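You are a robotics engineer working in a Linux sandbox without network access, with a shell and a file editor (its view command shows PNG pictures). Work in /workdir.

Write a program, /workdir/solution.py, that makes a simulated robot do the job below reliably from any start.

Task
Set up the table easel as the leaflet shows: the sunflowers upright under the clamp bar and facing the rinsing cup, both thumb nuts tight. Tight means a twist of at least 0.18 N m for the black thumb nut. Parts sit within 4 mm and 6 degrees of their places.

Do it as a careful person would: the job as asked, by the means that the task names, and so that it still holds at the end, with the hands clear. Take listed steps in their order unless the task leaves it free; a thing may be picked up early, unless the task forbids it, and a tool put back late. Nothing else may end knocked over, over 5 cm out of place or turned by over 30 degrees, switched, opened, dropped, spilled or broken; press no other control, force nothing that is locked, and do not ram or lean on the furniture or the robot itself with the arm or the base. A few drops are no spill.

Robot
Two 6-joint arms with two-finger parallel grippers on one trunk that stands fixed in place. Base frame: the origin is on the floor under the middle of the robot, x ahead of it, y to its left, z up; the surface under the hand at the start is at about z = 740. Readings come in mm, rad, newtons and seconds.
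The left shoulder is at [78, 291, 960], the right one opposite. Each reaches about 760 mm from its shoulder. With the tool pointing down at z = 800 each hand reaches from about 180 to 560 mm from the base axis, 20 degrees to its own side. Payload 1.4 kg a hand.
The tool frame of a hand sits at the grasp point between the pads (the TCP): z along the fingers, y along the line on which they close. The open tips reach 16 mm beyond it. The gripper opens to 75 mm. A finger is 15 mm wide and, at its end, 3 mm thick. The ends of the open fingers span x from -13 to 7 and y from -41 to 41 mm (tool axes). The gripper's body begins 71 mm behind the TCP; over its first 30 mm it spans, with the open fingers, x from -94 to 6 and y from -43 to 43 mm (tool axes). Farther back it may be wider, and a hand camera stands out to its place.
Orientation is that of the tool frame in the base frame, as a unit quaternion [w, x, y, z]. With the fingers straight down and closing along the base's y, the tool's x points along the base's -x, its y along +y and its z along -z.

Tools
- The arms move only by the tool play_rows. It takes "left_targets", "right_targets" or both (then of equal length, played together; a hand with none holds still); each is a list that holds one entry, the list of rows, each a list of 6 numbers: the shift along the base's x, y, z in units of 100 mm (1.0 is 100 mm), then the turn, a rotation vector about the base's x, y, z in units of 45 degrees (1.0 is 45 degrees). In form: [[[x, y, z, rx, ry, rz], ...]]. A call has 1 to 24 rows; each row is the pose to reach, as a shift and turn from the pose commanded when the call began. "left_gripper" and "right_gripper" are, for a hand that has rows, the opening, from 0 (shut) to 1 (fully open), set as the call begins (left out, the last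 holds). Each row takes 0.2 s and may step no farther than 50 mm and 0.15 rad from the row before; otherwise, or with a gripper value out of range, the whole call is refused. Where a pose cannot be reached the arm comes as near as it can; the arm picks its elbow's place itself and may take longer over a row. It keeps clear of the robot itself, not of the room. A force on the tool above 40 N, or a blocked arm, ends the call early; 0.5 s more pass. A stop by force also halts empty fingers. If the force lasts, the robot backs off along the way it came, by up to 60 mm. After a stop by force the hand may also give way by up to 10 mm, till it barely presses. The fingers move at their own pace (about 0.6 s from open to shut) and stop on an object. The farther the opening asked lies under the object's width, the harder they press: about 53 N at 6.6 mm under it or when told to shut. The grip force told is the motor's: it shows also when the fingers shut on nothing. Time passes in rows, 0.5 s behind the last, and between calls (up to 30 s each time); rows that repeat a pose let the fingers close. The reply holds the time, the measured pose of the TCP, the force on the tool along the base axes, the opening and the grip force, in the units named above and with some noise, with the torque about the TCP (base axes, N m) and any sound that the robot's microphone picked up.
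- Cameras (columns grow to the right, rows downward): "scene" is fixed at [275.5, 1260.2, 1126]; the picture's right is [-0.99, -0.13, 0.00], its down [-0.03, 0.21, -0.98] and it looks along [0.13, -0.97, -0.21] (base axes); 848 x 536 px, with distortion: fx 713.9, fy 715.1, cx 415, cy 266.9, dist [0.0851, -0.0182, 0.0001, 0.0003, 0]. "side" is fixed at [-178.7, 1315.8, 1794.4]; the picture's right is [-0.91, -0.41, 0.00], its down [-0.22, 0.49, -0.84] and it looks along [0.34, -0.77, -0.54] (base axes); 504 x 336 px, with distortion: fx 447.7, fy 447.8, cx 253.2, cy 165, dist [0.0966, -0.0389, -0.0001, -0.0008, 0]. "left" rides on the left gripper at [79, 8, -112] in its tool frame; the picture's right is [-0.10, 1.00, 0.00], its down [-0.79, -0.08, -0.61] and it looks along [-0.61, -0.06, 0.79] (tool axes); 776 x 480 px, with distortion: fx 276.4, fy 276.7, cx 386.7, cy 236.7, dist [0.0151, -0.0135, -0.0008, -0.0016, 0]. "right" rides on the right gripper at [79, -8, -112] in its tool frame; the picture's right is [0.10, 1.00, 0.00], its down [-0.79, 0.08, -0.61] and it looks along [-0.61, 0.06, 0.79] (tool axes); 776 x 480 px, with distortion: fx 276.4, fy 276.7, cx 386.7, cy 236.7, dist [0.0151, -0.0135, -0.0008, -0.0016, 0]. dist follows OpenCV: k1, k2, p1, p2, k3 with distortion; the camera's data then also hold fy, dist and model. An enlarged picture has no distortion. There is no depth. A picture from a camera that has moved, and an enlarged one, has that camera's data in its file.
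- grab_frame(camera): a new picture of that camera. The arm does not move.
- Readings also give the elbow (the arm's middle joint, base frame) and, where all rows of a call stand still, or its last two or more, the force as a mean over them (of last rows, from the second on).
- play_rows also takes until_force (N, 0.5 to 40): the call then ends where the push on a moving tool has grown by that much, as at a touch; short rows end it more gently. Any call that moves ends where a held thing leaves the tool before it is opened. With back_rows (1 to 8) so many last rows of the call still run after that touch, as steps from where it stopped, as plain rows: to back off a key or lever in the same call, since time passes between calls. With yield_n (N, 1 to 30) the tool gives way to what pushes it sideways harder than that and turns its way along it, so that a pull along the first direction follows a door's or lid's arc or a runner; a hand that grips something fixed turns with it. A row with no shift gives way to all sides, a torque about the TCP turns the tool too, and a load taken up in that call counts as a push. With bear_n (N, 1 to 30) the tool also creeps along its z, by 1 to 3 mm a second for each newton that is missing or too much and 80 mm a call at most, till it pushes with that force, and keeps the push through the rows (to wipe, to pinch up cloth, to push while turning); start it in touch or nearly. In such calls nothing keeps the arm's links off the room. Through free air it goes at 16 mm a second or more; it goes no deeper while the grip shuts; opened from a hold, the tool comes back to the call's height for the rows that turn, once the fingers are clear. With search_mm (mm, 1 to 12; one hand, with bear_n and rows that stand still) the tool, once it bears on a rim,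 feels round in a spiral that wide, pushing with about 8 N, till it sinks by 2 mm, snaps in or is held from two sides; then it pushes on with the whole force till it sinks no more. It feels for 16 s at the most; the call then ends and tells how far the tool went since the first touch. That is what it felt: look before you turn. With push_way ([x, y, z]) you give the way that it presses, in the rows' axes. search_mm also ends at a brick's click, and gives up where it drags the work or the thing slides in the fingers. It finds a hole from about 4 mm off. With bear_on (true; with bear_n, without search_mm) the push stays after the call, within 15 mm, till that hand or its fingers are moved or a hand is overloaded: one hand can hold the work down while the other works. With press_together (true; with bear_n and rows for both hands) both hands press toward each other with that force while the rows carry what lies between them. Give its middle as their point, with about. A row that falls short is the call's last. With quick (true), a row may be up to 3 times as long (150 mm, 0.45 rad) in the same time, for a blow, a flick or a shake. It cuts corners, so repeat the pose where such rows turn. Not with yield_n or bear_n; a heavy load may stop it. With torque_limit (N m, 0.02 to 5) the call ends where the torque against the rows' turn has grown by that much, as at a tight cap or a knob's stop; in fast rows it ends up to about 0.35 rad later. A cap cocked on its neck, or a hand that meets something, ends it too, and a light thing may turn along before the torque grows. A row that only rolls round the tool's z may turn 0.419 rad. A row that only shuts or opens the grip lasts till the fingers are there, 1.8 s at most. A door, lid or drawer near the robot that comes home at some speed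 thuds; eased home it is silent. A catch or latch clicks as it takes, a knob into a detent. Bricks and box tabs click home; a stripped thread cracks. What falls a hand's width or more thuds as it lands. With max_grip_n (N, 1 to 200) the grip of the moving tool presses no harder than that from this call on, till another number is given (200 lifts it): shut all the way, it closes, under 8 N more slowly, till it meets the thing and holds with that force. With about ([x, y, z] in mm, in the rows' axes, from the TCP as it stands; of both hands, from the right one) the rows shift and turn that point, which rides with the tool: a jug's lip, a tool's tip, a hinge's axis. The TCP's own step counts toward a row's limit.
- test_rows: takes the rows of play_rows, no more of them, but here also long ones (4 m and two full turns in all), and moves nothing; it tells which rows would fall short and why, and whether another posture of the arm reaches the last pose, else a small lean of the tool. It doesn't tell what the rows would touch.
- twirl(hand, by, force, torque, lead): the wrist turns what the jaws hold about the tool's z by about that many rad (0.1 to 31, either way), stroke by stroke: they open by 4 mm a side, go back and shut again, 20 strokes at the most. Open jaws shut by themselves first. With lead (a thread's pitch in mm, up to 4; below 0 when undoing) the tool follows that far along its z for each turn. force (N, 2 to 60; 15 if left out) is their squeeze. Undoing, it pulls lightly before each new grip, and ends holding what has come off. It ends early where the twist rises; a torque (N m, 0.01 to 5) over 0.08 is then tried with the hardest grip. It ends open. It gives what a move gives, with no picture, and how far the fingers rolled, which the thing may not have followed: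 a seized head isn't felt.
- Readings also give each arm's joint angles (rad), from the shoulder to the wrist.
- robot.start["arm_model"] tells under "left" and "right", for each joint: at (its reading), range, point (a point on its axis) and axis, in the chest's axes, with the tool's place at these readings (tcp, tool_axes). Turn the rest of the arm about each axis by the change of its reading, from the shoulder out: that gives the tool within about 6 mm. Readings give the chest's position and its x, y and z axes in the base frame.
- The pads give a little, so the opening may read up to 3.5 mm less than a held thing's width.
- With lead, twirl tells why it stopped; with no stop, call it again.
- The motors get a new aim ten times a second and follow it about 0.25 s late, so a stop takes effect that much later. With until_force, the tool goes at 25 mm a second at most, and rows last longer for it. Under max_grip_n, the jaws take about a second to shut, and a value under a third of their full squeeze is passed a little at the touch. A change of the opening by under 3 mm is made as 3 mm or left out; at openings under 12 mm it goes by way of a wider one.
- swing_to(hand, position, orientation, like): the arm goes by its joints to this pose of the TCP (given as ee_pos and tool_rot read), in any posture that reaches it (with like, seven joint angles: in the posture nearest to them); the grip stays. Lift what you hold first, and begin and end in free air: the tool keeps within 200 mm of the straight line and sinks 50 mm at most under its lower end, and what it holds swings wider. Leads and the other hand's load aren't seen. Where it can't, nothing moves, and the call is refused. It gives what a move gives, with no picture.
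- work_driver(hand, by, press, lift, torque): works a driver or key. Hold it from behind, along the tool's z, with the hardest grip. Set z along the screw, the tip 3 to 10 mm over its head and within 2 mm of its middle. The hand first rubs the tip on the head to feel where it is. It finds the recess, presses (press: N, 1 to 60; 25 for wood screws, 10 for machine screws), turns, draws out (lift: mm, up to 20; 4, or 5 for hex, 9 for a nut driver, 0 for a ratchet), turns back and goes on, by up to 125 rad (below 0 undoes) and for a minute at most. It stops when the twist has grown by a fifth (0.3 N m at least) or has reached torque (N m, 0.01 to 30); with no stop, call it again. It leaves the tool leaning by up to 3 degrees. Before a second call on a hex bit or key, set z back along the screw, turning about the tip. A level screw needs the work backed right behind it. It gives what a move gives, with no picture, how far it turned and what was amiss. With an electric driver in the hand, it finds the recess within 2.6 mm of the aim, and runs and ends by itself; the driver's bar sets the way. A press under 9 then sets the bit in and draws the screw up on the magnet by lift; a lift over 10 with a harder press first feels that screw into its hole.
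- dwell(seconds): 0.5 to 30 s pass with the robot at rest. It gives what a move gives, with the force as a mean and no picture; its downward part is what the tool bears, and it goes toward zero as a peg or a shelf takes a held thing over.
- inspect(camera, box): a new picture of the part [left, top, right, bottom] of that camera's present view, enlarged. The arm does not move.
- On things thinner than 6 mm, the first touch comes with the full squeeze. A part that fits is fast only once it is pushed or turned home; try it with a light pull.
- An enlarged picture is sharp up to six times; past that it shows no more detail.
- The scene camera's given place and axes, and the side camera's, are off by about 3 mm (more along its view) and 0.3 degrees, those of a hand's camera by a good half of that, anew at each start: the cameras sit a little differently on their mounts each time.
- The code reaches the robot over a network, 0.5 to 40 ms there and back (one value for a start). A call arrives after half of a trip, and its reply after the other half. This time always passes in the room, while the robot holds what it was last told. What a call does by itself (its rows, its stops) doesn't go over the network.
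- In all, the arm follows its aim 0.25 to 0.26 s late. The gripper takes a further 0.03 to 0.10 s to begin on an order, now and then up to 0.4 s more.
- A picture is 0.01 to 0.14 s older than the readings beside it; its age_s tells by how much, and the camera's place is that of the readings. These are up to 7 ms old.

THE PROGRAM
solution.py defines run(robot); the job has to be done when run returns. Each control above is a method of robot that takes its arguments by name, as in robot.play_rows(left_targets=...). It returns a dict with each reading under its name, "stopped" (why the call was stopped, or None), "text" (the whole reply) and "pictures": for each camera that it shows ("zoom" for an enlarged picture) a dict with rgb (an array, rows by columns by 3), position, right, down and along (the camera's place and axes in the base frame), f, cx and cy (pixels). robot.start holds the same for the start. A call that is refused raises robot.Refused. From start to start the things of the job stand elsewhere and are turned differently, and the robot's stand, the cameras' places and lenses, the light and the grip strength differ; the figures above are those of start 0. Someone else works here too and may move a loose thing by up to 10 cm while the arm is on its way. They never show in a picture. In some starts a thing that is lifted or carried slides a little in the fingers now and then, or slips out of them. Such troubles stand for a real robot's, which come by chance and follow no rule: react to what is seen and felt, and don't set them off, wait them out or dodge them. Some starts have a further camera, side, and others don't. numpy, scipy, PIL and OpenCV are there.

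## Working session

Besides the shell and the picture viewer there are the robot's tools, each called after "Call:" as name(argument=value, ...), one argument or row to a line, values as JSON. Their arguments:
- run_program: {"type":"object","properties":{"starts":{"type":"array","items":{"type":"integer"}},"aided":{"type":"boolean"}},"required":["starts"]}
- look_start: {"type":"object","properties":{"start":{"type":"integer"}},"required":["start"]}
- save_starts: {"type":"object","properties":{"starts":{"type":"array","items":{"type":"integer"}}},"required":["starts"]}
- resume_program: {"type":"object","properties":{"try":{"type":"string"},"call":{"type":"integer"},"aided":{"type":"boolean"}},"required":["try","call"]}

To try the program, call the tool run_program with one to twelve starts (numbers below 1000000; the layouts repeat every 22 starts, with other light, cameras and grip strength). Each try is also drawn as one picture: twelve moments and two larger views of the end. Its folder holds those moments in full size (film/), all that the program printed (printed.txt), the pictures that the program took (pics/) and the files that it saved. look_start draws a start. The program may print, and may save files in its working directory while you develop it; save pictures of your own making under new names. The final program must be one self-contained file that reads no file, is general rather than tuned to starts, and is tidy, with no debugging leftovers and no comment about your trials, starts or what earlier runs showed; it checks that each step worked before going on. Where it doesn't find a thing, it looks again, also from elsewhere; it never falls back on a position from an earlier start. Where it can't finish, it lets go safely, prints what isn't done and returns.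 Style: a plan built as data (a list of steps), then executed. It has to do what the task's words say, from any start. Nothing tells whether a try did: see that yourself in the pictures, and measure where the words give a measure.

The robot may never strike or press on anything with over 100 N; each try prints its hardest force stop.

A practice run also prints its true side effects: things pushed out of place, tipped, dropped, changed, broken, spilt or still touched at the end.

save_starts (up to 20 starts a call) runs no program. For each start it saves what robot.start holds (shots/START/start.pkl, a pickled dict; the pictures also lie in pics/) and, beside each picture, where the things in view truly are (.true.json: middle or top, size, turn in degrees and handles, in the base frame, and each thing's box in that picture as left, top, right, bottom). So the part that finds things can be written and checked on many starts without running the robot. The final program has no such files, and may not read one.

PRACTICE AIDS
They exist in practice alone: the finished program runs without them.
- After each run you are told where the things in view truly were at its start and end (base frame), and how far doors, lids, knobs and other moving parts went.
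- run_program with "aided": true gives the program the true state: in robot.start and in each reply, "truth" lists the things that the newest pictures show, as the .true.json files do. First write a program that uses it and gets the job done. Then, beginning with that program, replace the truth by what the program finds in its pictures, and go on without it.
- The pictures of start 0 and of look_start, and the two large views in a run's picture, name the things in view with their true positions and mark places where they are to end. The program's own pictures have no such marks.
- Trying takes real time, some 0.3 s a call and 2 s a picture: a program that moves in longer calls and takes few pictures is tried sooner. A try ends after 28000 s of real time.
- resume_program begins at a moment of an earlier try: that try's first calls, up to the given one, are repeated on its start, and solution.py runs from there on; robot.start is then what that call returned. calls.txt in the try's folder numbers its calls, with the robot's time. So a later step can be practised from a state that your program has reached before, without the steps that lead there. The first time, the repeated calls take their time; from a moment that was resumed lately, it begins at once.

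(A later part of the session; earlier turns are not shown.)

```bash
cd /workdir; cat src/a_geom.py src/b_shapes.py src/g_grasps.py src/h_plan.py
```

```text
import copy
import math
from collections import namedtuple

import cv2
import numpy as np
from scipy.ndimage import maximum_filter1d
from scipy.spatial import ConvexHull
from scipy.spatial.transform import Rotation

# ---------------------------------------------------------------- geometry

EX, EY, EZ = np.eye(3)
DEG = math.pi / 180
TABLE = 740.0


def unit(v):
    v = np.asarray(v, float)
    return v / np.linalg.norm(v, axis=-1, keepdims=True)


def wrap(a):
    return (a + math.pi) % (2 * math.pi) - math.pi


def rot(v):
    return cv2.Rodrigues(np.asarray(v, float))[0]


def rotvec(R):
    return Rotation.from_matrix(R).as_rotvec()


def skew(v):
    return np.cross(np.eye(3), v)


def pose(p=(0, 0, 0), R=None):
    T = np.eye(4)
    T[:3, 3] = p
    if R is not None:
        T[:3, :3] = R
    return T


def flat_pose(x, y, yaw, z=TABLE):
    return pose((x, y, z), rot(EZ * yaw))


def inv(T):
    return pose(-T[:3, :3].T @ T[:3, 3], T[:3, :3].T)


def apply(T, P):
    return np.asarray(P, float) @ T[..., :3, :3].swapaxes(-1, -2) + (T[:3, 3] if T.ndim == 2 else T[:, None, :3, 3])


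def shifted(T, d):
    return pose(d) @ T


def turned(T, v, about):
    R = rot(v)
    return pose(about + R @ (T[:3, 3] - about), R @ T[:3, :3])


def yaw_of(T):
    return math.atan2(T[1, 0], T[0, 0])


def gap(A, B):
    """Shift and turn (base axes) that lead from pose A to pose B."""
    return B[:3, 3] - A[:3, 3], rotvec(B[:3, :3] @ A[:3, :3].T)


def between(A, B, s):
    d, r = gap(A, B)
    return pose(A[:3, 3] + s * d, rot(s * r) @ A[:3, :3])


def tool_axes(heading, lean):
    """Fingers down, leaning by `lean` so that they point toward `heading`; the camera trails."""
    return rot(EZ * heading) @ rot(-EY * lean) @ np.diag([-1.0, 1.0, -1.0])


# ---------------------------------------------------------------- kinematics

SIDE = {"left": 1.0, "right": -1.0}
OTHER = {"left": "right", "right": "left"}
UPPER, FORE, FORE_RISE, WRIST, HAND = 264.0, 245.0, 60.0, 74.0, np.array([44.0, 0.0, 166.3])
FLIP = np.diag([-1.0, 1.0, -1.0])
Q_LOW = np.array([-2.5, -1.536, 0.035, -1.536, -1.536, -2.059])
Q_HIGH = np.array([2.5, 2.059, 3.054, 1.536, 1.536, 2.059])


def arm_base(hand):
    return np.array([60.0, 300.0 * SIDE[hand], 960.0])


def joints_of(hand, reading):
    """The seven joint readings as six angles that turn the same way on both arms."""
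    s = SIDE[hand]
    r = reading
    return np.array([-s * r[0], r[1], r[3], r[4], s * (r[5] - math.pi / 2), s * r[6]])


def chain(hand, q):
    """Points and axes of the six joints, and the tool's pose, for one posture or an array of them."""
    q = np.asarray(q, float)
    angles = np.stack([q[..., 0], q[..., 1], q[..., 1] + q[..., 2] - math.pi / 2,
                       q[..., 1:4].sum(-1) - math.pi, q[..., 4], q[..., 5]])[..., None]
    c, s = np.cos(angles), np.sin(angles)
    out, side = c[0] * EX + s[0] * EY, c[0] * EY - s[0] * EX
    p1 = arm_base(hand) + 0 * out
    p2 = p1 + 20.0 * out
    p3 = p2 + UPPER * (s[1] * out + c[1] * EZ)
    p4 = p3 + FORE * (c[2] * out - s[2] * EZ) + FORE_RISE * (s[2] * out + c[2] * EZ)
    wx, wz = c[3] * out - s[3] * EZ, s[3] * out + c[3] * EZ
    p5 = p4 - WRIST * wz
    by, bz = c[4] * side + s[4] * wz, c[4] * wz - s[4] * side
    T = np.zeros(q.shape[:-1] + (4, 4))
    T[..., :3, :3] = np.stack([-c[5] * wx - s[5] * by, c[5] * by - s[5] * wx, -bz], -1)
    T[..., :3, 3], T[..., 3, 3] = p5 + T[..., :3, :3] @ HAND, 1.0
    return np.stack([p1, p2, p3, p4, p5, p5], -2), np.stack([EZ + 0 * out, side, side, side, wx, bz], -2), T


def forward(hand, q):
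    return chain(hand, q)[2]


def inverse(hand, T):
    """Joint angles (elbow up) for one tool pose or an array of them; out of reach the elbow is straight."""
    R = T[..., :3, :3]
    w = T[..., :3, 3] - R @ HAND - arm_base(hand)
    a = np.arctan2(w[..., 1], w[..., 0])
    ca, sa, M = np.cos(a)[..., None], np.sin(a)[..., None], R @ FLIP
    m0, m1 = ca * M[..., 0, :] + sa * M[..., 1, :], ca * M[..., 1, :] - sa * M[..., 0, :]
    pitch = np.arctan2(m0[..., 2], M[..., 2, 2])
    r = np.hypot(w[..., 0], w[..., 1]) - 20.0 + WRIST * np.sin(pitch)
    h = w[..., 2] + WRIST * np.cos(pitch)
    fore = math.hypot(FORE, FORE_RISE)
    k = np.clip((r * r + h * h - UPPER ** 2 - fore ** 2) / (2 * UPPER * fore), -1, 1)
    bend = np.arccos(k)
    q2 = np.arctan2(r, h) - np.arctan2(fore * np.sin(bend), UPPER + fore * k)
    q3 = bend + math.atan2(FORE_RISE, FORE)
    return np.stack([a, q2, q3, wrap(pitch + math.pi - q2 - q3), np.arcsin(np.clip(-m1[..., 2], -1, 1)),
                     np.arctan2(m1[..., 0], m1[..., 1])], -1)


def slack(q):
    """How far (rad) a posture is from its nearest limit, a straight elbow or a folded wrist."""
    limits = np.minimum(q - Q_LOW, Q_HIGH - q).min(-1)
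    return np.minimum(limits, np.minimum((q[..., 2] - 0.42) * 0.5, (1.4 - np.abs(q[..., 4])) * 0.7))
# ---------------------------------------------------------------- shapes of the parts

OUTER, RIM = 0, 1
BEVEL = 0.15


class Solid:
    """A convex body, kept as its corners and its bounding planes."""

    def __init__(self, corners):
        self.corners = np.asarray(corners, float)
        planes = ConvexHull(self.corners).equations
        _, first = np.unique(np.round(planes, 4) + 0.0, axis=0, return_index=True)
        self.normals, self.offsets = planes[first, :3], planes[first, 3]
        self.middle = (self.corners.min(0) + self.corners.max(0)) / 2
        self.radius = np.linalg.norm(self.corners - self.middle, axis=1).max()

    def distance(self, P):
        return (P @ self.normals.T + self.offsets).max(-1)

    def skin(self, spacing):
        """Points spread over the surface, corners included."""
        points = [self.corners]
        for a, b, c in self.corners[ConvexHull(self.corners).simplices]:
            n = int(2 * max(np.linalg.norm(b - a), np.linalg.norm(c - a), np.linalg.norm(c - b)) / spacing) + 1
            u, v = np.divmod(np.arange((n + 1) ** 2), n + 1)
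            points.append((a + np.outer(u, b - a) / n + np.outer(v, c - a) / n)[u + v <= n])
        points = np.vstack(points)
        first = np.unique(np.round(points / spacing), axis=0, return_index=True)[1]
        return np.unique(np.vstack([self.corners, points[first]]), axis=0)

    def hides(self, eye, P, grow):
        """Which of the points P lie behind this body, grown by so much, as seen from eye."""
        start = self.normals @ eye + self.offsets - grow
        slope = (P - eye) @ self.normals.T
        slope[np.abs(slope) < 1e-9] = 1e-9
        t = -start / slope
        enter = np.where(slope < 0, t, 0.0).max(1)
        leave = np.where(slope > 0, t, 1.0).min(1)
        return np.maximum(enter, 0.0) < np.minimum(leave, 1.0)


def cuboid(lo, hi):
    return Solid([[x, y, z] for x in (lo[0], hi[0]) for y in (lo[1], hi[1]) for z in (lo[2], hi[2])])


def drum(radius, z0, z1, x=0.0, y=0.0):
    a = np.arange(12) * math.pi / 6
    return Solid([[x + radius * math.cos(t), y + radius * math.sin(t), z] for t in a for z in (z0, z1)])


class Shape:
    """A part as points along its edges (for pictures) and convex bodies (for hiding and clearance)."""

    def __init__(self, wood_below=-np.inf):
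        self.wood_below, self.solids, self.rounds, self.rows = wood_below, [], [], []

    def line(self, a, b, n1, n2, kind):
        inward = BEVEL * (n1 + n2) if kind == OUTER else 0.0
        a, b = np.array(a, float) - inward, np.array(b, float) - inward
        length = np.linalg.norm(b - a)
        count = int(np.clip(length / 2.0, 5, 40))
        for s in np.linspace(1.5 / length, 1 - 1.5 / length, count):
            self.rows.append(np.r_[a + s * (b - a), unit(b - a), n1, n2, kind, self.edge_count()])
        self.rows[-1][-1] += 0.5

    def edge_count(self):
        return math.ceil(self.rows[-1][-1]) if self.rows else 0

    def box(self, lo, hi, without=None):
        """A block; `without` = (axis, end) leaves out the edges of one face."""
        self.solids.append(cuboid(lo, hi))
        ends, axes = np.array([lo, hi], float), np.eye(3)
        for k in range(3):
            i, j = (k + 1) % 3, (k + 2) % 3
            for u in (0, 1):
                for v in (0, 1):
                    if without in ((i, u), (j, v)):
                        continue
                    a = ends[u, i] * axes[i] + ends[v, j] * axes[j]
                    self.line(a + lo[k] * axes[k], a + hi[k] * axes[k],
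                              (2 * u - 1) * axes[i], (2 * v - 1) * axes[j], OUTER)
        return self

    def slot(self, x, y, z, wide, deep, face=1):
        c = [np.array([x + i * wide / 2, y + j * deep / 2, z]) for i, j in ((-1, -1), (1, -1), (1, 1), (-1, 1))]
        for k, wall in enumerate((EY, -EX, -EY, EX)):
            self.line(c[k], c[(k + 1) % 4], face * EZ, wall, RIM)
        return self

    def ring(self, x, y, z, radius, face=1, kind=RIM):
        count = 4 * int(np.clip(radius, 4, 12))
        for k in range(count):
            a = 2 * math.pi * (k + 0.5) / count
            out = np.array([math.cos(a), math.sin(a), 0.0])
            self.rows.append(np.r_[np.array([x, y, z]) + radius * out, np.cross(EZ, out), face * EZ,
                                   out if kind == OUTER else -out, kind, self.edge_count()])
            if (k + 1) % (count // 4) == 0:
                self.rows[-1][-1] += 0.5
        return self

    def round(self, radius, z0, z1):
        self.solids.append(drum(radius, z0, z1))
        self.rounds.append((radius, z0, z1))
        return self

    def done(self):
        self.rows = np.array(self.rows)
        self.rows[:, -1] = np.floor(self.rows[:, -1])
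        corners = np.vstack([s.corners for s in self.solids])
        self.lo, self.hi = corners.min(0), corners.max(0)
        self.middle, self.radius = (self.lo + self.hi) / 2, np.linalg.norm(self.hi - self.lo) / 2
        self.corners = corners
        self.skin = np.vstack([s.skin(11.0) for s in self.solids])
        return self

    def edges(self, eye):
        """Rows (point, tangent, two face normals, kind, edge number) of the edges turned toward eye."""
        rows, number = [self.rows], self.rows[-1, -1]
        reach, toward = math.hypot(eye[0], eye[1]), math.atan2(eye[1], eye[0])
        for radius, z0, z1 in self.rounds:
            for sign in (-1, 1) if reach > 1.5 * radius else ():
                a = toward + sign * math.acos(radius / reach)
                out, number = np.array([math.cos(a), math.sin(a), 0.0]), number + 1
                front = np.array([math.cos(toward), math.sin(toward), 0.0])
                rows.append([np.r_[radius * out + z * EZ, EZ, front, unit(out - 0.3 * front), OUTER, number]
                             for z in np.linspace(z0 + 1, z1 - 1, int(np.clip((z1 - z0) / 1.5, 4, 16)))])
        rows = np.vstack(rows)
        sight = unit(eye - rows[:, :3])
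        f1, f2 = (sight * rows[:, 6:9]).sum(1), (sight * rows[:, 9:12]).sum(1)
        facing = np.where(rows[:, 12] == OUTER, np.maximum(f1, f2), f1)
        keep = facing > 0.08
        return rows[keep], f1[keep], f2[keep]


# The frames of the foot and the bars sit midway between the two posts, with the easel's front toward -y.
POST_X, BEAM_TOP, PLATE_TOP, RECESS_Y = 60.0, 40.0, 18.0, -75.0
SHOULDER, POST_TOP, STUD_TOP = 62.0, 236.0, 258.6
GROOVE_Y = -21.0
MORTISE, LEDGE_GROOVE, CLAMP_GROOVE, RECESS = 36.0, 14.8, 7.0, 12.0


def build_shapes():
    foot = Shape(np.inf).box((-110, -22, 0), (110, 22, BEAM_TOP)).ring(0, RECESS_Y, PLATE_TOP, 25.0)
    foot.box((-90, -110, 0), (90, -22, PLATE_TOP), (1, 1)).box((-90, 22, 0), (90, 60, PLATE_TOP), (1, 0))
    post = Shape(POST_TOP + 0.1).box((-13, -7, 0), (13, 7, SHOULDER), (2, 1)).box((-9, -7, SHOULDER), (9, 7, POST_TOP), (2, 0))
    post.round(2.7, POST_TOP, STUD_TOP).ring(0, 0, STUD_TOP, 2.5, 1, OUTER)
    ledge = Shape(np.inf).box((-108, -36, 0), (108, 14, 26)).slot(0, GROOVE_Y, 26, 184.2, 16.6)
    clamp = Shape(np.inf).box((-82, -38, 0), (82, 14, 18))
    head = Shape(np.inf).box((-85, -12, 0), (85, 12, 14))
    for s in (-1, 1):
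        foot.slot(s * POST_X, 0, BEAM_TOP, 26.8, 14.6)
        ledge.slot(s * POST_X, 0, 26, 19.1, 14.8).slot(s * POST_X, 0, 0, 19.1, 14.8, -1)
        clamp.slot(s * POST_X, 0, 18, 19.1, 14.9).slot(s * POST_X, 0, 0, 19.1, 14.9, -1)
        head.ring(s * POST_X, 0, 14, 3.8).ring(s * POST_X, 0, 0, 3.8, -1)
        post.line((13 * s, -7, SHOULDER), (13 * s, 7, SHOULDER), EZ, s * EX, OUTER)
    cup = Shape().round(24, 0, 50).ring(0, 0, 50, 24, 1, OUTER).ring(0, 0, 0.3, 24, -1, OUTER).ring(0, 0, 50, 22.4)
    nut = Shape().round(13.8, 5, 13).ring(0, 0, 14, 13.2, 1, OUTER).ring(0, 0, 4.2, 13.2, -1, OUTER)
    nut.ring(0, 0, 14, 2.8).solids.append(drum(9, 0, 5))
    leaflet = Shape()
    leaflet.solids.append(Solid([[x, y, z] for x in (-210, 210) for y, z in ((0, 0), (152, 264), (192, 0))]))
    up, face = unit([0, 152, 262]), unit([0, -262, 152])
    for s in (-1, 1):
        leaflet.line((210 * s, 0, 2), (210 * s, 152, 264), face, s * EX, OUTER)
    leaflet.line((-210, 0, 2), (210, 0, 2), face, -up, OUTER)
    leaflet.line((-210, 152, 264), (210, 152, 264), face, up, OUTER)
    shapes = dict(foot=foot, post=post, ledge=ledge, clamp=clamp, head=head, cup=cup, nut=nut, leaflet=leaflet,
                  canvas=Shape().box((-90, -7.5, 0), (90, 7.5, 130)),
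                  block=Shape(np.inf).box((-105, -30, 0), (105, 30, 18)))
    return {kind: shape.done() for kind, shape in shapes.items()}


SHAPES = build_shapes()

# ---------------------------------------------------------------- the robot's own shape

FINGER = [(-9, 0, 16), (7, 0, 16), (-9, 3.5, 16), (7, 3.5, 16), (7, 11, -25), (7, 25, -58), (7, 25, -71),
          (7, 0, -71), (-94, 0, -71), (-94, 12, -71), (-94, 0, -63), (-94, 12, -63)]
FINGERS = {s: Solid(np.array(FINGER) * (1, s, 1)) for s in (-1, 1)}
FINGER_SKIN = FINGERS[1].skin(9.0)
PALM = [cuboid((-94, -46, -101), (6, 46, -71)), drum(33, -225, -101, x=-44), cuboid((-20, -12, -130), (80, 12, -114)),
        cuboid((72, -20, -140), (104, 20, -108))]
PALM_SKIN = np.vstack([s.skin(18.0) for s in PALM])
PALM_BALLS = np.array([(-20, 0, -85, 55), (-68, 0, -85, 55), (-44, 0, -135, 38), (-44, 0, -195, 40), (30, 0, -122, 22),
                       (60, 0, -122, 20), (88, 0, -124, 24), (-35, 0, -50, 48), (-5, 0, -10, 32)], float)
BALL = Solid(unit([(i, j, k) for i in (-1, 0, 1) for j in (-1, 0, 1) for k in (-1, 0, 1) if i or j or k]))
CHEST = cuboid((-90, -440, 780), (168, 440, 862))
TRUNK = [CHEST, drum(55, 860, 1800), drum(50, 860, 970, 60, 300), drum(50, 860, 970, 60, -300)]
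SURROUNDINGS = [cuboid((150, 690, 700), (1200, 1200, 1020)), cuboid((150, -1300, 700), (1200, -800, 1100))]


def hand_skin(opening):
    side = FINGER_SKIN + (0, opening / 2, 0)
    return np.vstack([side, side * (1, -1, 1), PALM_SKIN])


def arm_balls(points, axes):
    """Centres and radii of balls that cover the links from the shoulder to the wrist."""
    p2, p3, p4, p5 = (points[..., k, :] for k in (1, 2, 3, 4))
< truncated lines 354-481 >
...r part, T in scene.items():
            for solid in part.shape.solids:
                cv2.fillConvexPoly(free, cv2.convexHull(self.cells(apply(T, solid.corners))), 0)
        cv2.fillConvexPoly(table, cv2.convexHull(self.cells(rim)), 1)
        self.free = cv2.distanceTransform(free, cv2.DIST_L2, 5) * self.CELL
        self.outside = cv2.distanceTransform(1 - table, cv2.DIST_L2, 5) * self.CELL

    def cells(self, P):
        return np.clip(np.rint((P[..., :2] - self.CORNER) / self.CELL), 0, np.array(self.SIZE[::-1]) - 1).astype(np.int32)

    def room(self, shape, poses, overhang=0.0):
        """The gap around a part for an array of poses; negative where it may not be on the table."""
        i, j = np.moveaxis(self.cells(apply(poses, shape.skin[::1 + len(shape.skin) // 400])), -1, 0)
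        return np.where(self.outside[j, i].max(1) > overhang, -1.0, self.free[j, i].min(1))


class Planner:
    def __init__(self, world):
        self.world, self.rim = world, None
        self.fits = {name: self.fitting_grasps(name) for name in SEATS}

    def scene(self, *without):
        """The poses of all that stands on the table, but for these parts and what sits on them."""
        world = self.world
        return {part: world.place(part) for part in world.present()
                if not world.carrier(part) and part not in without and part.parent not in without}

    def assembled(self, site, name):
        """The easel at a site, as it stands before the named part goes on."""
        parts, names = self.world.parts, list(SEATS)
        return {parts["foot"]: site, **{parts[n]: site @ SEATS[n].pose for n in names[:names.index(name)]}}

    def fitting_grasps(self, name):
        """Which grasps leave the hand clear of the easel as the part goes on."""
        part, seat, site = self.world.parts[name], SEATS[name], flat_pose(0, 0, 0)
        grasps, scene = GRASPS[part.kind], self.assembled(site, name)
        gaps = np.zeros(grasps.poses.shape[:2])
        for width in np.unique(grasps.widths):
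            tools = (site @ seat.pose @ grasps.poses[grasps.widths == width]).reshape(-1, 4, 4)
            space = Space(self.world, "left", width + GAPE / 2, scene=scene, alone=True, trunk=False)
            gaps[grasps.widths == width] = space.hand_clearance(tools).reshape(-1, gaps.shape[1])
        return gaps > 1.5

    def holds(self, hand, part, T, scene, rise=LIFT, among=True, tilt=0.0, gape=GAPE):
        """Scores [grasp, symmetry] for taking hold of a part at T and raising it, or for the reverse."""
        grasps = GRASPS[part.kind]
        tools, gripped = rocked(T, T @ grasps.poses, tilt)
        stages = [tools, backoff(tools, 25.0), backoff(tools, 55.0), shifted(gripped, rise / 2 * EZ), shifted(gripped, rise * EZ)]
        q = self.world.joints(hand, np.array(stages))
        scores = np.where(among, ease(slack(q).min(0)), NONE)
        for width in np.unique(grasps.widths):
            gaps = np.full(scores.shape, 40.0)
            around = Space(self.world, hand, min(width + gape, 75.0), scene={**scene, part: T}, alone=True)
            lifting = Space(self.world, hand, width, scene=scene, alone=True)
            for postures, space in zip(q, [around] * 3 + [lifting] * 2):
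                left = (scores > NONE) & (gaps > 1.5) & (grasps.widths == width)[:, None]
                if left.any():
                    gaps[left] = np.minimum(gaps[left], space.clearance(postures[left]))
            scores = scores + roominess(gaps)
        return scores

    def seat_scores(self, hand, part, site, scene):
        """Scores [grasp, symmetry] for putting the part in its place."""
        seat = SEATS[part.name]
        scores = self.holds(hand, part, site @ seat.pose, scene, seat.mouths[0][0] + HOVER, self.fits[part.name], gape=GAPE * 0.7)
        return (over_stroke(scores, FIRST_STROKE) if part.kind == "nut" else scores) + GRASPS[part.kind].worth[:, None]

    def best_hold(self, part, T, scene, uses):
        """The best way to pick a part up, given for each hand what each grasp is good for."""
        grasps, best = GRASPS[part.kind], None
        for tilt in (0, 7, -7, 13, -13, 19, -19, 25, -25) if part.kind == "canvas" else (0,):
            for hand, use in uses.items():
                use = use - abs(tilt) / 9
                if use.max() > (best.score if best else NONE):
                    scores = self.holds(hand, part, T, scene, among=(use > NONE)[:, None], tilt=tilt * DEG) + use[:, None]
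                    g, k = np.unravel_index(scores.argmax(), scores.shape)
                    if scores[g, k] > (best.score if best else NONE):
                        best = Hold(hand, g, grasps.poses[g, k], grasps.widths[g], tilt * DEG, scores[g, k])
        return best

    def transfer(self, part, site, scene):
        """How to pick a part up, and where on the table to put it first (None: it goes straight to its place)."""
        T = self.world.place(part)
        uses = {hand: self.seat_scores(hand, part, site, scene).max(1) for hand in SIDE}
        ideal = max(use.max() for use in uses.values()) - RELAY_COST
        hold = self.best_hold(part, T, scene, uses)
        if ideal > (hold.score if hold else NONE) and not (hold and part.kind == "canvas"):
            first, spot = self.relay(part, T, scene, uses)
            if first and first.score > (hold.score if hold else NONE):
                return first, spot
        return hold, None

    def regrip(self, part, seat, scene):
        """A hold on a part that is on its way down to its seat, by which to take it there."""
        grasps, T = GRASPS[part.kind], self.world.place(part)
        scores = np.array([self.holds(hand, part, T, scene, 10.0, gape=0.7 * GAPE) + self.holds(hand, part, seat, scene, 10.0, gape=0.7 * GAPE)
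                           for hand in SIDE]) + grasps.worth[:, None]
        h, g, k = np.unravel_index(scores.argmax(), scores.shape)
        return Hold(list(SIDE)[h], g, grasps.poses[g, k], grasps.widths[g], 0.0, scores.max()) if scores.max() > NONE else None

    def stroke(self, part, seat):
        """The hold from which a nut is turned best, and how far (rad) it can be turned clockwise from there."""
        grasps, lengths = GRASPS["nut"], range(2, 14)
        scores = np.array([self.holds(hand, part, seat, self.scene(part), 1.0, gape=0.7 * GAPE) for hand in SIDE])
        runs = np.array([over_stroke(scores, notches) + 2.0 * math.log(notches) for notches in lengths]) + grasps.worth[:, None]
        if runs.max() == NONE:
            raise Setback("neither hand can turn the nut")
        n, h, g, k = np.unravel_index(runs.argmax(), runs.shape)
        return Hold(list(SIDE)[h], g, grasps.poses[g, k], grasps.widths[g], 0.0, runs.max()), lengths[n] * NOTCH

    def aside(self, hold, part):
        """A free spot on the table where a held part can be put down as it lay."""
        scene, grasps = self.scene(), GRASPS[part.kind]
        spots, room = self.spots(part, part.rest, scene)
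        room = room + ease(slack(self.world.joints(hold.hand, spots[:, None] @ grasps.poses[hold.index]))).max(1)
        only = (np.arange(len(grasps.worth)) == hold.index)[:, None]
        tried = [part.rest] if part.kind == "canvas" else [*spots[np.argsort(-room)[:20]], part.rest]
        return next((spot for spot in tried if self.holds(hold.hand, part, spot, scene, among=only).max() > NONE), part.rest)

    def spots(self, part, rest, scene):
        """Free poses on the table for a part that lies as in `rest`, and a score for the room around each."""
        turns = range(0, 360, 20) if len(SYMMETRY[part.kind]) < 24 else (0,)
        middle = apply(rest, part.shape.middle)[:2]
        lowest = apply(rest, part.shape.corners)[:, 2].min()
        poses = np.array([flat_pose(x, y, a * DEG) for x in range(300, 600, 30) for y in range(-420, 421, 30) for a in turns])
        poses = poses @ shifted(rest, -np.r_[middle, lowest])
        room = FloorPlan(scene, self.rim).room(part.shape, poses, overhang=12.0)
        return poses[room > 18], np.log(np.minimum(room[room > 18] / 70, 1.0))

    def relay(self, part, T, scene, uses):
        """A hold and a spot on the table from which the part can go on to its place."""
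        grasps = GRASPS[part.kind]
        picks = {hand: self.holds(hand, part, T, scene).max(1) + grasps.worth for hand in SIDE}
        spots, guess = self.spots(part, T, scene)
        for scores in (picks, uses):
            legs = [np.full(len(spots), NONE)]
            for hand, score in scores.items():
                for g in np.argsort(-score)[:min(12, (score > NONE).sum())]:
                    legs.append(ease(slack(self.world.joints(hand, spots[:, None] @ grasps.poses[g]))).max(1) + score[g])
            guess = guess + np.max(legs, axis=0)
        for k in np.argsort(-guess)[:min(12, (guess > NONE).sum())]:
            onward = self.best_hold(part, spots[k], scene, uses)
            first = onward and self.best_hold(part, T, scene, {
                hand: self.holds(hand, part, spots[k], scene, among=(picks[hand] > NONE)[:, None]).max(1) + grasps.worth
                for hand in SIDE})
            if first:
                return first._replace(score=min(first.score, onward.score) - RELAY_COST), spots[k]
        return None, None

    # Where the foot should stand

    def rough_ratings(self, sites, names):
        """[step, site]: how well the arms reach each step's place, going by their joints alone."""
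        world, ratings = self.world, []
        for k, name in enumerate(names):
            part, seat = world.parts[name], SEATS[name]
            grasps, best = GRASPS[part.kind], np.full(len(sites), NONE)
            for hand in SIDE:
                T = world.place(part)
                direct = np.max([ease(slack(world.joints(hand, rocked(T, T @ grasps.poses, tilt * DEG)[0]))).max(1) - abs(tilt) / 9
                                 for tilt in ((0, 13, -13, 25, -25) if part.kind == "canvas" else (0,))], axis=0)
                direct = np.maximum(direct, -7.0 if part.kind == "canvas" else -RELAY_COST) + grasps.worth
                for g in np.flatnonzero(self.fits[name].any(1)):
                    tools = sites[:, None] @ seat.pose @ grasps.poses[g, self.fits[name][g] | (part.kind == "nut")]
                    room = np.minimum(slack(inverse(hand, tools)), slack(inverse(hand, shifted(tools, (seat.mouths[0][0] + HOVER) * EZ))))
                    wrist = tools[..., :3, 3] - 200 * tools[..., :3, 2]
                    scores = np.where((wrist[..., 0] < 240) & (wrist[..., 2] < 930), NONE, ease(room - 0.03))
                    best = np.maximum(best, (over_stroke(scores, GOOD_STROKE) if part.kind == "nut" else scores).max(1) + direct[g])
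            ratings.append(best)
        return np.array(ratings)

    def rating(self, site, names):
        """The same for one site, with all that is in the way."""
        ratings = []
        for name in names:
            part, easel = self.world.parts[name], self.assembled(site, name)
            hold = self.transfer(part, site, {**self.scene(part, *easel), **easel})[0]
            ratings.append(hold.score if hold else NONE)
        return np.array(ratings)

    @staticmethod
    def total(ratings, names):
        """One figure for the steps' ratings. The next step counts most, and after the posts the foot can move again."""
        weights = np.array([0.25 if "post" in names[0] and "post" not in name else 1.0 for name in names])
        return np.maximum(ratings.T, -12.0 - 40.0 * 0.4 ** np.arange(len(names))) @ weights

    def better_site(self, names):
        """A hold on the foot and the poses to take it through, if the coming steps are easier elsewhere."""
        world, foot = self.world, self.world.parts["foot"]
        here, scene = world.place(foot), self.scene(foot)
        sites = np.array([flat_pose(x, y, a * DEG) for x in range(350, 600, 25) for y in range(-250, 251, 25) for a in range(0, 360, 15)])
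        room = FloorPlan(scene, self.rim).room(foot.shape, sites, overhang=25.0)
        sites, room = sites[room > 14], room[room > 14]
        guess = self.total(self.rough_ratings(sites, names), names) + 1.2 * np.log(np.minimum(room / 70, 1.0))
        standard, best, tried = self.total(self.rating(here, names), names) + 1.5, None, 0
        for _ in range(25):
            if not len(guess) or guess.max() < standard or tried == 3:
                break
            site = sites[guess.argmax()]
            guess[(np.abs(sites[:, :2, 3] - site[:2, 3]).max(1) < 30) & (sites[:, :2, 0] @ site[:2, 0] > 0.95)] = NONE
            move = self.foot_move(here, site, scene)
            if move:
                tried, score = tried + 1, self.total(self.rating(site, names), names)
                if score > standard:
                    standard, best = score + 0.5, move
        return best

    def foot_move(self, here, site, scene):
        """Slide the foot where the way is free; while it is bare it may be lifted over what lies between."""
        world, foot = self.world, self.world.parts["foot"]
        grasps = GRASPS["foot"]
        riders = {part: world.place(part) for part in world.present() if part.parent is foot}
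        shift, turn, best = site[:3, 3] - here[:3, 3], wrap(yaw_of(site) - yaw_of(here)), None
        for rise in (0.0,) if riders else (0.0, 42.0):
            plan = FloorPlan({p: T for p, T in scene.items() if apply(T, p.shape.corners)[:, 2].max() > TABLE + rise - 14}, self.rim)
            for angle in (turn, turn - math.copysign(2 * math.pi, turn)):
                way = np.array([shifted(turned(here, s * angle * EZ, here[:3, 3]), s * shift) for s in np.linspace(0, 1, 13)])
                if abs(angle) > 4.0 or plan.room(foot.shape, way[1:], overhang=45.0).min() < 8:
                    continue
                way = np.concatenate([[here], shifted(way, rise * EZ), [site]])
                for hand in SIDE:
                    q = world.joints(hand, way[:, None] @ grasps.poses[:, 0])
                    steady = (np.abs(np.diff(q[1:-1], axis=0)).max((0, 2)) < 0.7) & ((grasps.worth > -0.6) | (rise == 0))
                    scores = np.where(steady, ease(slack(q).min(0)) + grasps.worth, NONE) - rise / 60
                    among = (scores > (best[0].score if best else NONE))[:, None]
                    scores += self.holds(hand, foot, here, {**scene, **riders}, 1.0, among)[:, 0]
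                    moved = {part: site @ part.local for part in riders}
                    scores += self.holds(hand, foot, site, {**scene, **moved}, 1.0, (scores > NONE)[:, None])[:, 0]
                    space = Space(world, hand, grasps.widths[0], scene=scene, alone=True)
                    for g in np.argsort(-scores)[:4]:
                        if scores[g] > (best[0].score if best else NONE) and space.clearance(q[:, g]).min() > 6:
                            best = Hold(hand, g, grasps.poses[g, 0], grasps.widths[g], 0.0, scores[g]), way
        return best
```

```bash
cd /workdir; tail -n 8 src/b_shapes.py; cat src/g_grasps.py; sed -n 1,52p src/h_plan.py
```

```text
    """Centres and radii of balls that cover the links from the shoulder to the wrist."""
    p2, p3, p4, p5 = (points[..., k, :] for k in (1, 2, 3, 4))
    fore = unit(p4 - p3)
    lift = np.cross(fore, axes[..., 1, :])
    centres = [p2 + s * (p3 - p2) for s in (0.0, 0.2, 0.4, 0.6, 0.8, 1.0)]
    centres += [p3 + s * (p4 - p3) + 55 * (1 - s) * lift for s in (0.15, 0.32, 0.49, 0.66, 0.83, 1.0)]
    centres += [p5, p5 + 62 * axes[..., 4, :]]
    return np.stack(centres, -2), np.array([46.0] * 6 + [40.0] * 6 + [38.0, 46.0])
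# ---------------------------------------------------------------- grasps and seats

PAD = np.array([-1.0, 0.0, 8.0])
Grasps = namedtuple("Grasps", "poses widths worth")
Seat = namedtuple("Seat", "pose mouths bases")


def turns_of(count):
    return np.array([pose(R=rot(EZ * 2 * math.pi * k / count)) for k in range(count)])


SYMMETRY = {kind: turns_of(dict(post=2, head=2, cup=24, nut=24).get(kind, 1)) for kind in SHAPES}


def grasp_pose(point, closing, down, lean):
    along = rot(closing * lean) @ down
    return pose(point, np.column_stack([np.cross(closing, along), closing, along])) @ pose(-PAD)


def build_grasps(kind):
    """Tool poses in a part's frame, as an array [grasp, symmetry], with their widths and how good they are."""
    found = []

    def add(point, closing, down, leans, width, worth, lift=True, sides=(1, -1)):
        for lean in np.array(leans) * DEG:
            rise = -down * 8.0 * (abs(math.cos(lean)) + abs(math.sin(lean))) * lift
            for side in sides:
                found.append((grasp_pose(point + rise, side * closing, down, side * lean), width, worth - 0.3 * lean ** 2))

    leans = (-52, -46, -38, -28, -15, 0, 15, 28, 38, 46, 52)
    if kind == "post":
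        for z in (45, 80, 105, 135, 170, 205):
            add(np.array([0, 4.5, z]), EX, EY, (-30, -20, -10, 0, 10, 20, 35, 48), 26 if z < SHOULDER else 18, -abs(z - 90) / 200)
    elif kind == "nut":
        add(3.0 * EZ, EY, -EZ, leans, 28, 0.0, sides=(1,))
    elif kind == "cup":
        add(24.0 * EZ, EY, -EZ, leans, 48, 0.0, sides=(1,))
        add(32.0 * EZ, EY, -EZ, (46, 52, 58, 64), 48, -0.2, sides=(1,))
    elif kind == "canvas":
        for x in (-30, -15, 0, 15, 30):
            add(np.array([x, 0, 118.0]), EY, -EZ, (-52, -46, -38, -28, -20, -10, 0, 10, 20, 28, 38, 46, 52), 15, -abs(x) / 200, lift=False)
        for x, z, some in ((83, 118, (15, 28, 40, 52, 62, 72, 82, 92)), (83, 85, (62, 72, 82, 92))):
            for s in (1, -1):
                add(np.array([s * x, 0.0, z]), EY, -EZ, s * np.array(some), 15, -0.2, lift=False)
    else:
        middle, width, floor, spots, arm = dict(foot=(0, 44, 21, (0, 30, 60, 95), 90), ledge=(-11, 50, 4, (0, 30, 86, 96), 250),
                                                clamp=(-12, 52, 3, (0, 25, 50, 70), 200), head=(0, 24, 2.5, (0, 30, 72), 200))[kind]
        for x in sorted({sign * spot for spot in spots for sign in (1, -1)}):
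            add(np.array([x, middle, floor]), EY, -EZ, leans, width, -abs(x) / arm, sides=(1,) if kind == "head" else (1, -1))
    poses, widths, worth = (np.array(column) for column in zip(*found))
    return Grasps(SYMMETRY[kind] @ poses[:, None], widths, worth)


GRASPS = {kind: build_grasps(kind) for kind in ("foot", "post", "ledge", "canvas", "clamp", "head", "nut", "cup")}


def build_seats():
    """Where each part belongs in the foot's frame, what it rests on, and the openings on its way down.

    An opening is given by the part's height above its place as it gets there, and by the play (mm) that it has.
    """
    base, posts = BEAM_TOP - MORTISE, ("post1", "post2")
    canvas, top, tip = base + SHOULDER + 26 - LEDGE_GROOVE, base + POST_TOP, base + STUD_TOP
    rows = dict(post1=((-POST_X, 0, base), [(BEAM_TOP, 0.5)], ("foot",)),
                post2=((POST_X, 0, base), [(BEAM_TOP, 0.5)], ("foot",)),
                ledge=((0, 0, base + SHOULDER), [(tip, 2.5), (top, 0.5)], posts),
                canvas=((0, GROOVE_Y, canvas), [(canvas + LEDGE_GROOVE, 0.7)], ("ledge",)),
                clamp=((0, 0, canvas + 130 - CLAMP_GROOVE), [(tip, 2.5), (top, 0.5), (canvas + 130, None)], posts),
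                head=((0, 0, top), [(tip, 0.6)], posts),
                nut1=((-POST_X, 0, top + 14), [(tip, 0.5)], posts[:1]),
                nut2=((POST_X, 0, top + 14), [(tip, 0.5)], posts[1:]),
                cup=((0, RECESS_Y, PLATE_TOP - RECESS), [(PLATE_TOP, 0.7)], ("foot",)))
    return {name: Seat(pose(place), [(z - place[2], play) for z, play in mouths], bases)
            for name, (place, mouths, bases) in rows.items()}


SEATS = build_seats()
# ---------------------------------------------------------------- choosing grasps and places

Hold = namedtuple("Hold", "hand index tool width tilt score")
LIFT, HOVER, GAPE, NONE = 40.0, 14.0, 20.0, -np.inf
NOTCH, FIRST_STROKE, GOOD_STROKE = 15 * DEG, 4, 7
RELAY_COST = 2.2


def backoff(T, distance):
    """Tool poses drawn back from a grasp, along the fingers and upward."""
    B, closing = T.copy(), T[..., :3, 1]
    B[..., :3, 3] += distance * unit(0.6 * (EZ - closing * closing[..., 2:]) - T[..., :3, 2])
    return B


def ease(room):
    """A score for a posture's distance from the arm's limits."""
    return np.where(room > 0.025, np.log(np.clip(room / 0.3, 0.02, 1.0)), NONE)


def roominess(gaps):
    return np.where(gaps > 1.5, 0.6 * np.log(np.clip(gaps / 5.5, 0.02, 1.0)), NONE)


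def over_stroke(scores, notches):
    """For each turn of a round grasp: the worst score on a clockwise stroke of so many notches from there."""
    return np.min([np.roll(scores, k, axis=-1) for k in range(notches + 1)], axis=0)


def rocked(T, tools, tilt):
    """Grasps that meet a standing part at a slant, and the same once the part has been tipped to suit them."""
    pads, R = apply(tools.reshape(-1, 4, 4), PAD[None])[:, 0], rot(T[:3, 0] * tilt)
    first = pose(R=R) @ tools.reshape(-1, 4, 4)
    first[:, :3, 3] += pads - pads @ R.T
    return first.reshape(tools.shape), turned(np.eye(4), T[:3, 0] * tilt, T[:3, 3]) @ tools


class FloorPlan:
    """The table from above: for each point, how far it is from the nearest thing and from the known rim."""

    CELL, CORNER, SIZE = 4.0, np.array([100.0, -800.0]), (400, 230)

    def __init__(self, scene, rim):
        free, table = np.ones(self.SIZE, np.uint8), np.zeros(self.SIZE, np.uint8)
        for part, T in scene.items():
            for solid in part.shape.solids:
                cv2.fillConvexPoly(free, cv2.convexHull(self.cells(apply(T, solid.corners))), 0)
        cv2.fillConvexPoly(table, cv2.convexHull(self.cells(rim)), 1)
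        self.free = cv2.distanceTransform(free, cv2.DIST_L2, 5) * self.CELL
        self.outside = cv2.distanceTransform(1 - table, cv2.DIST_L2, 5) * self.CELL

    def cells(self, P):
```

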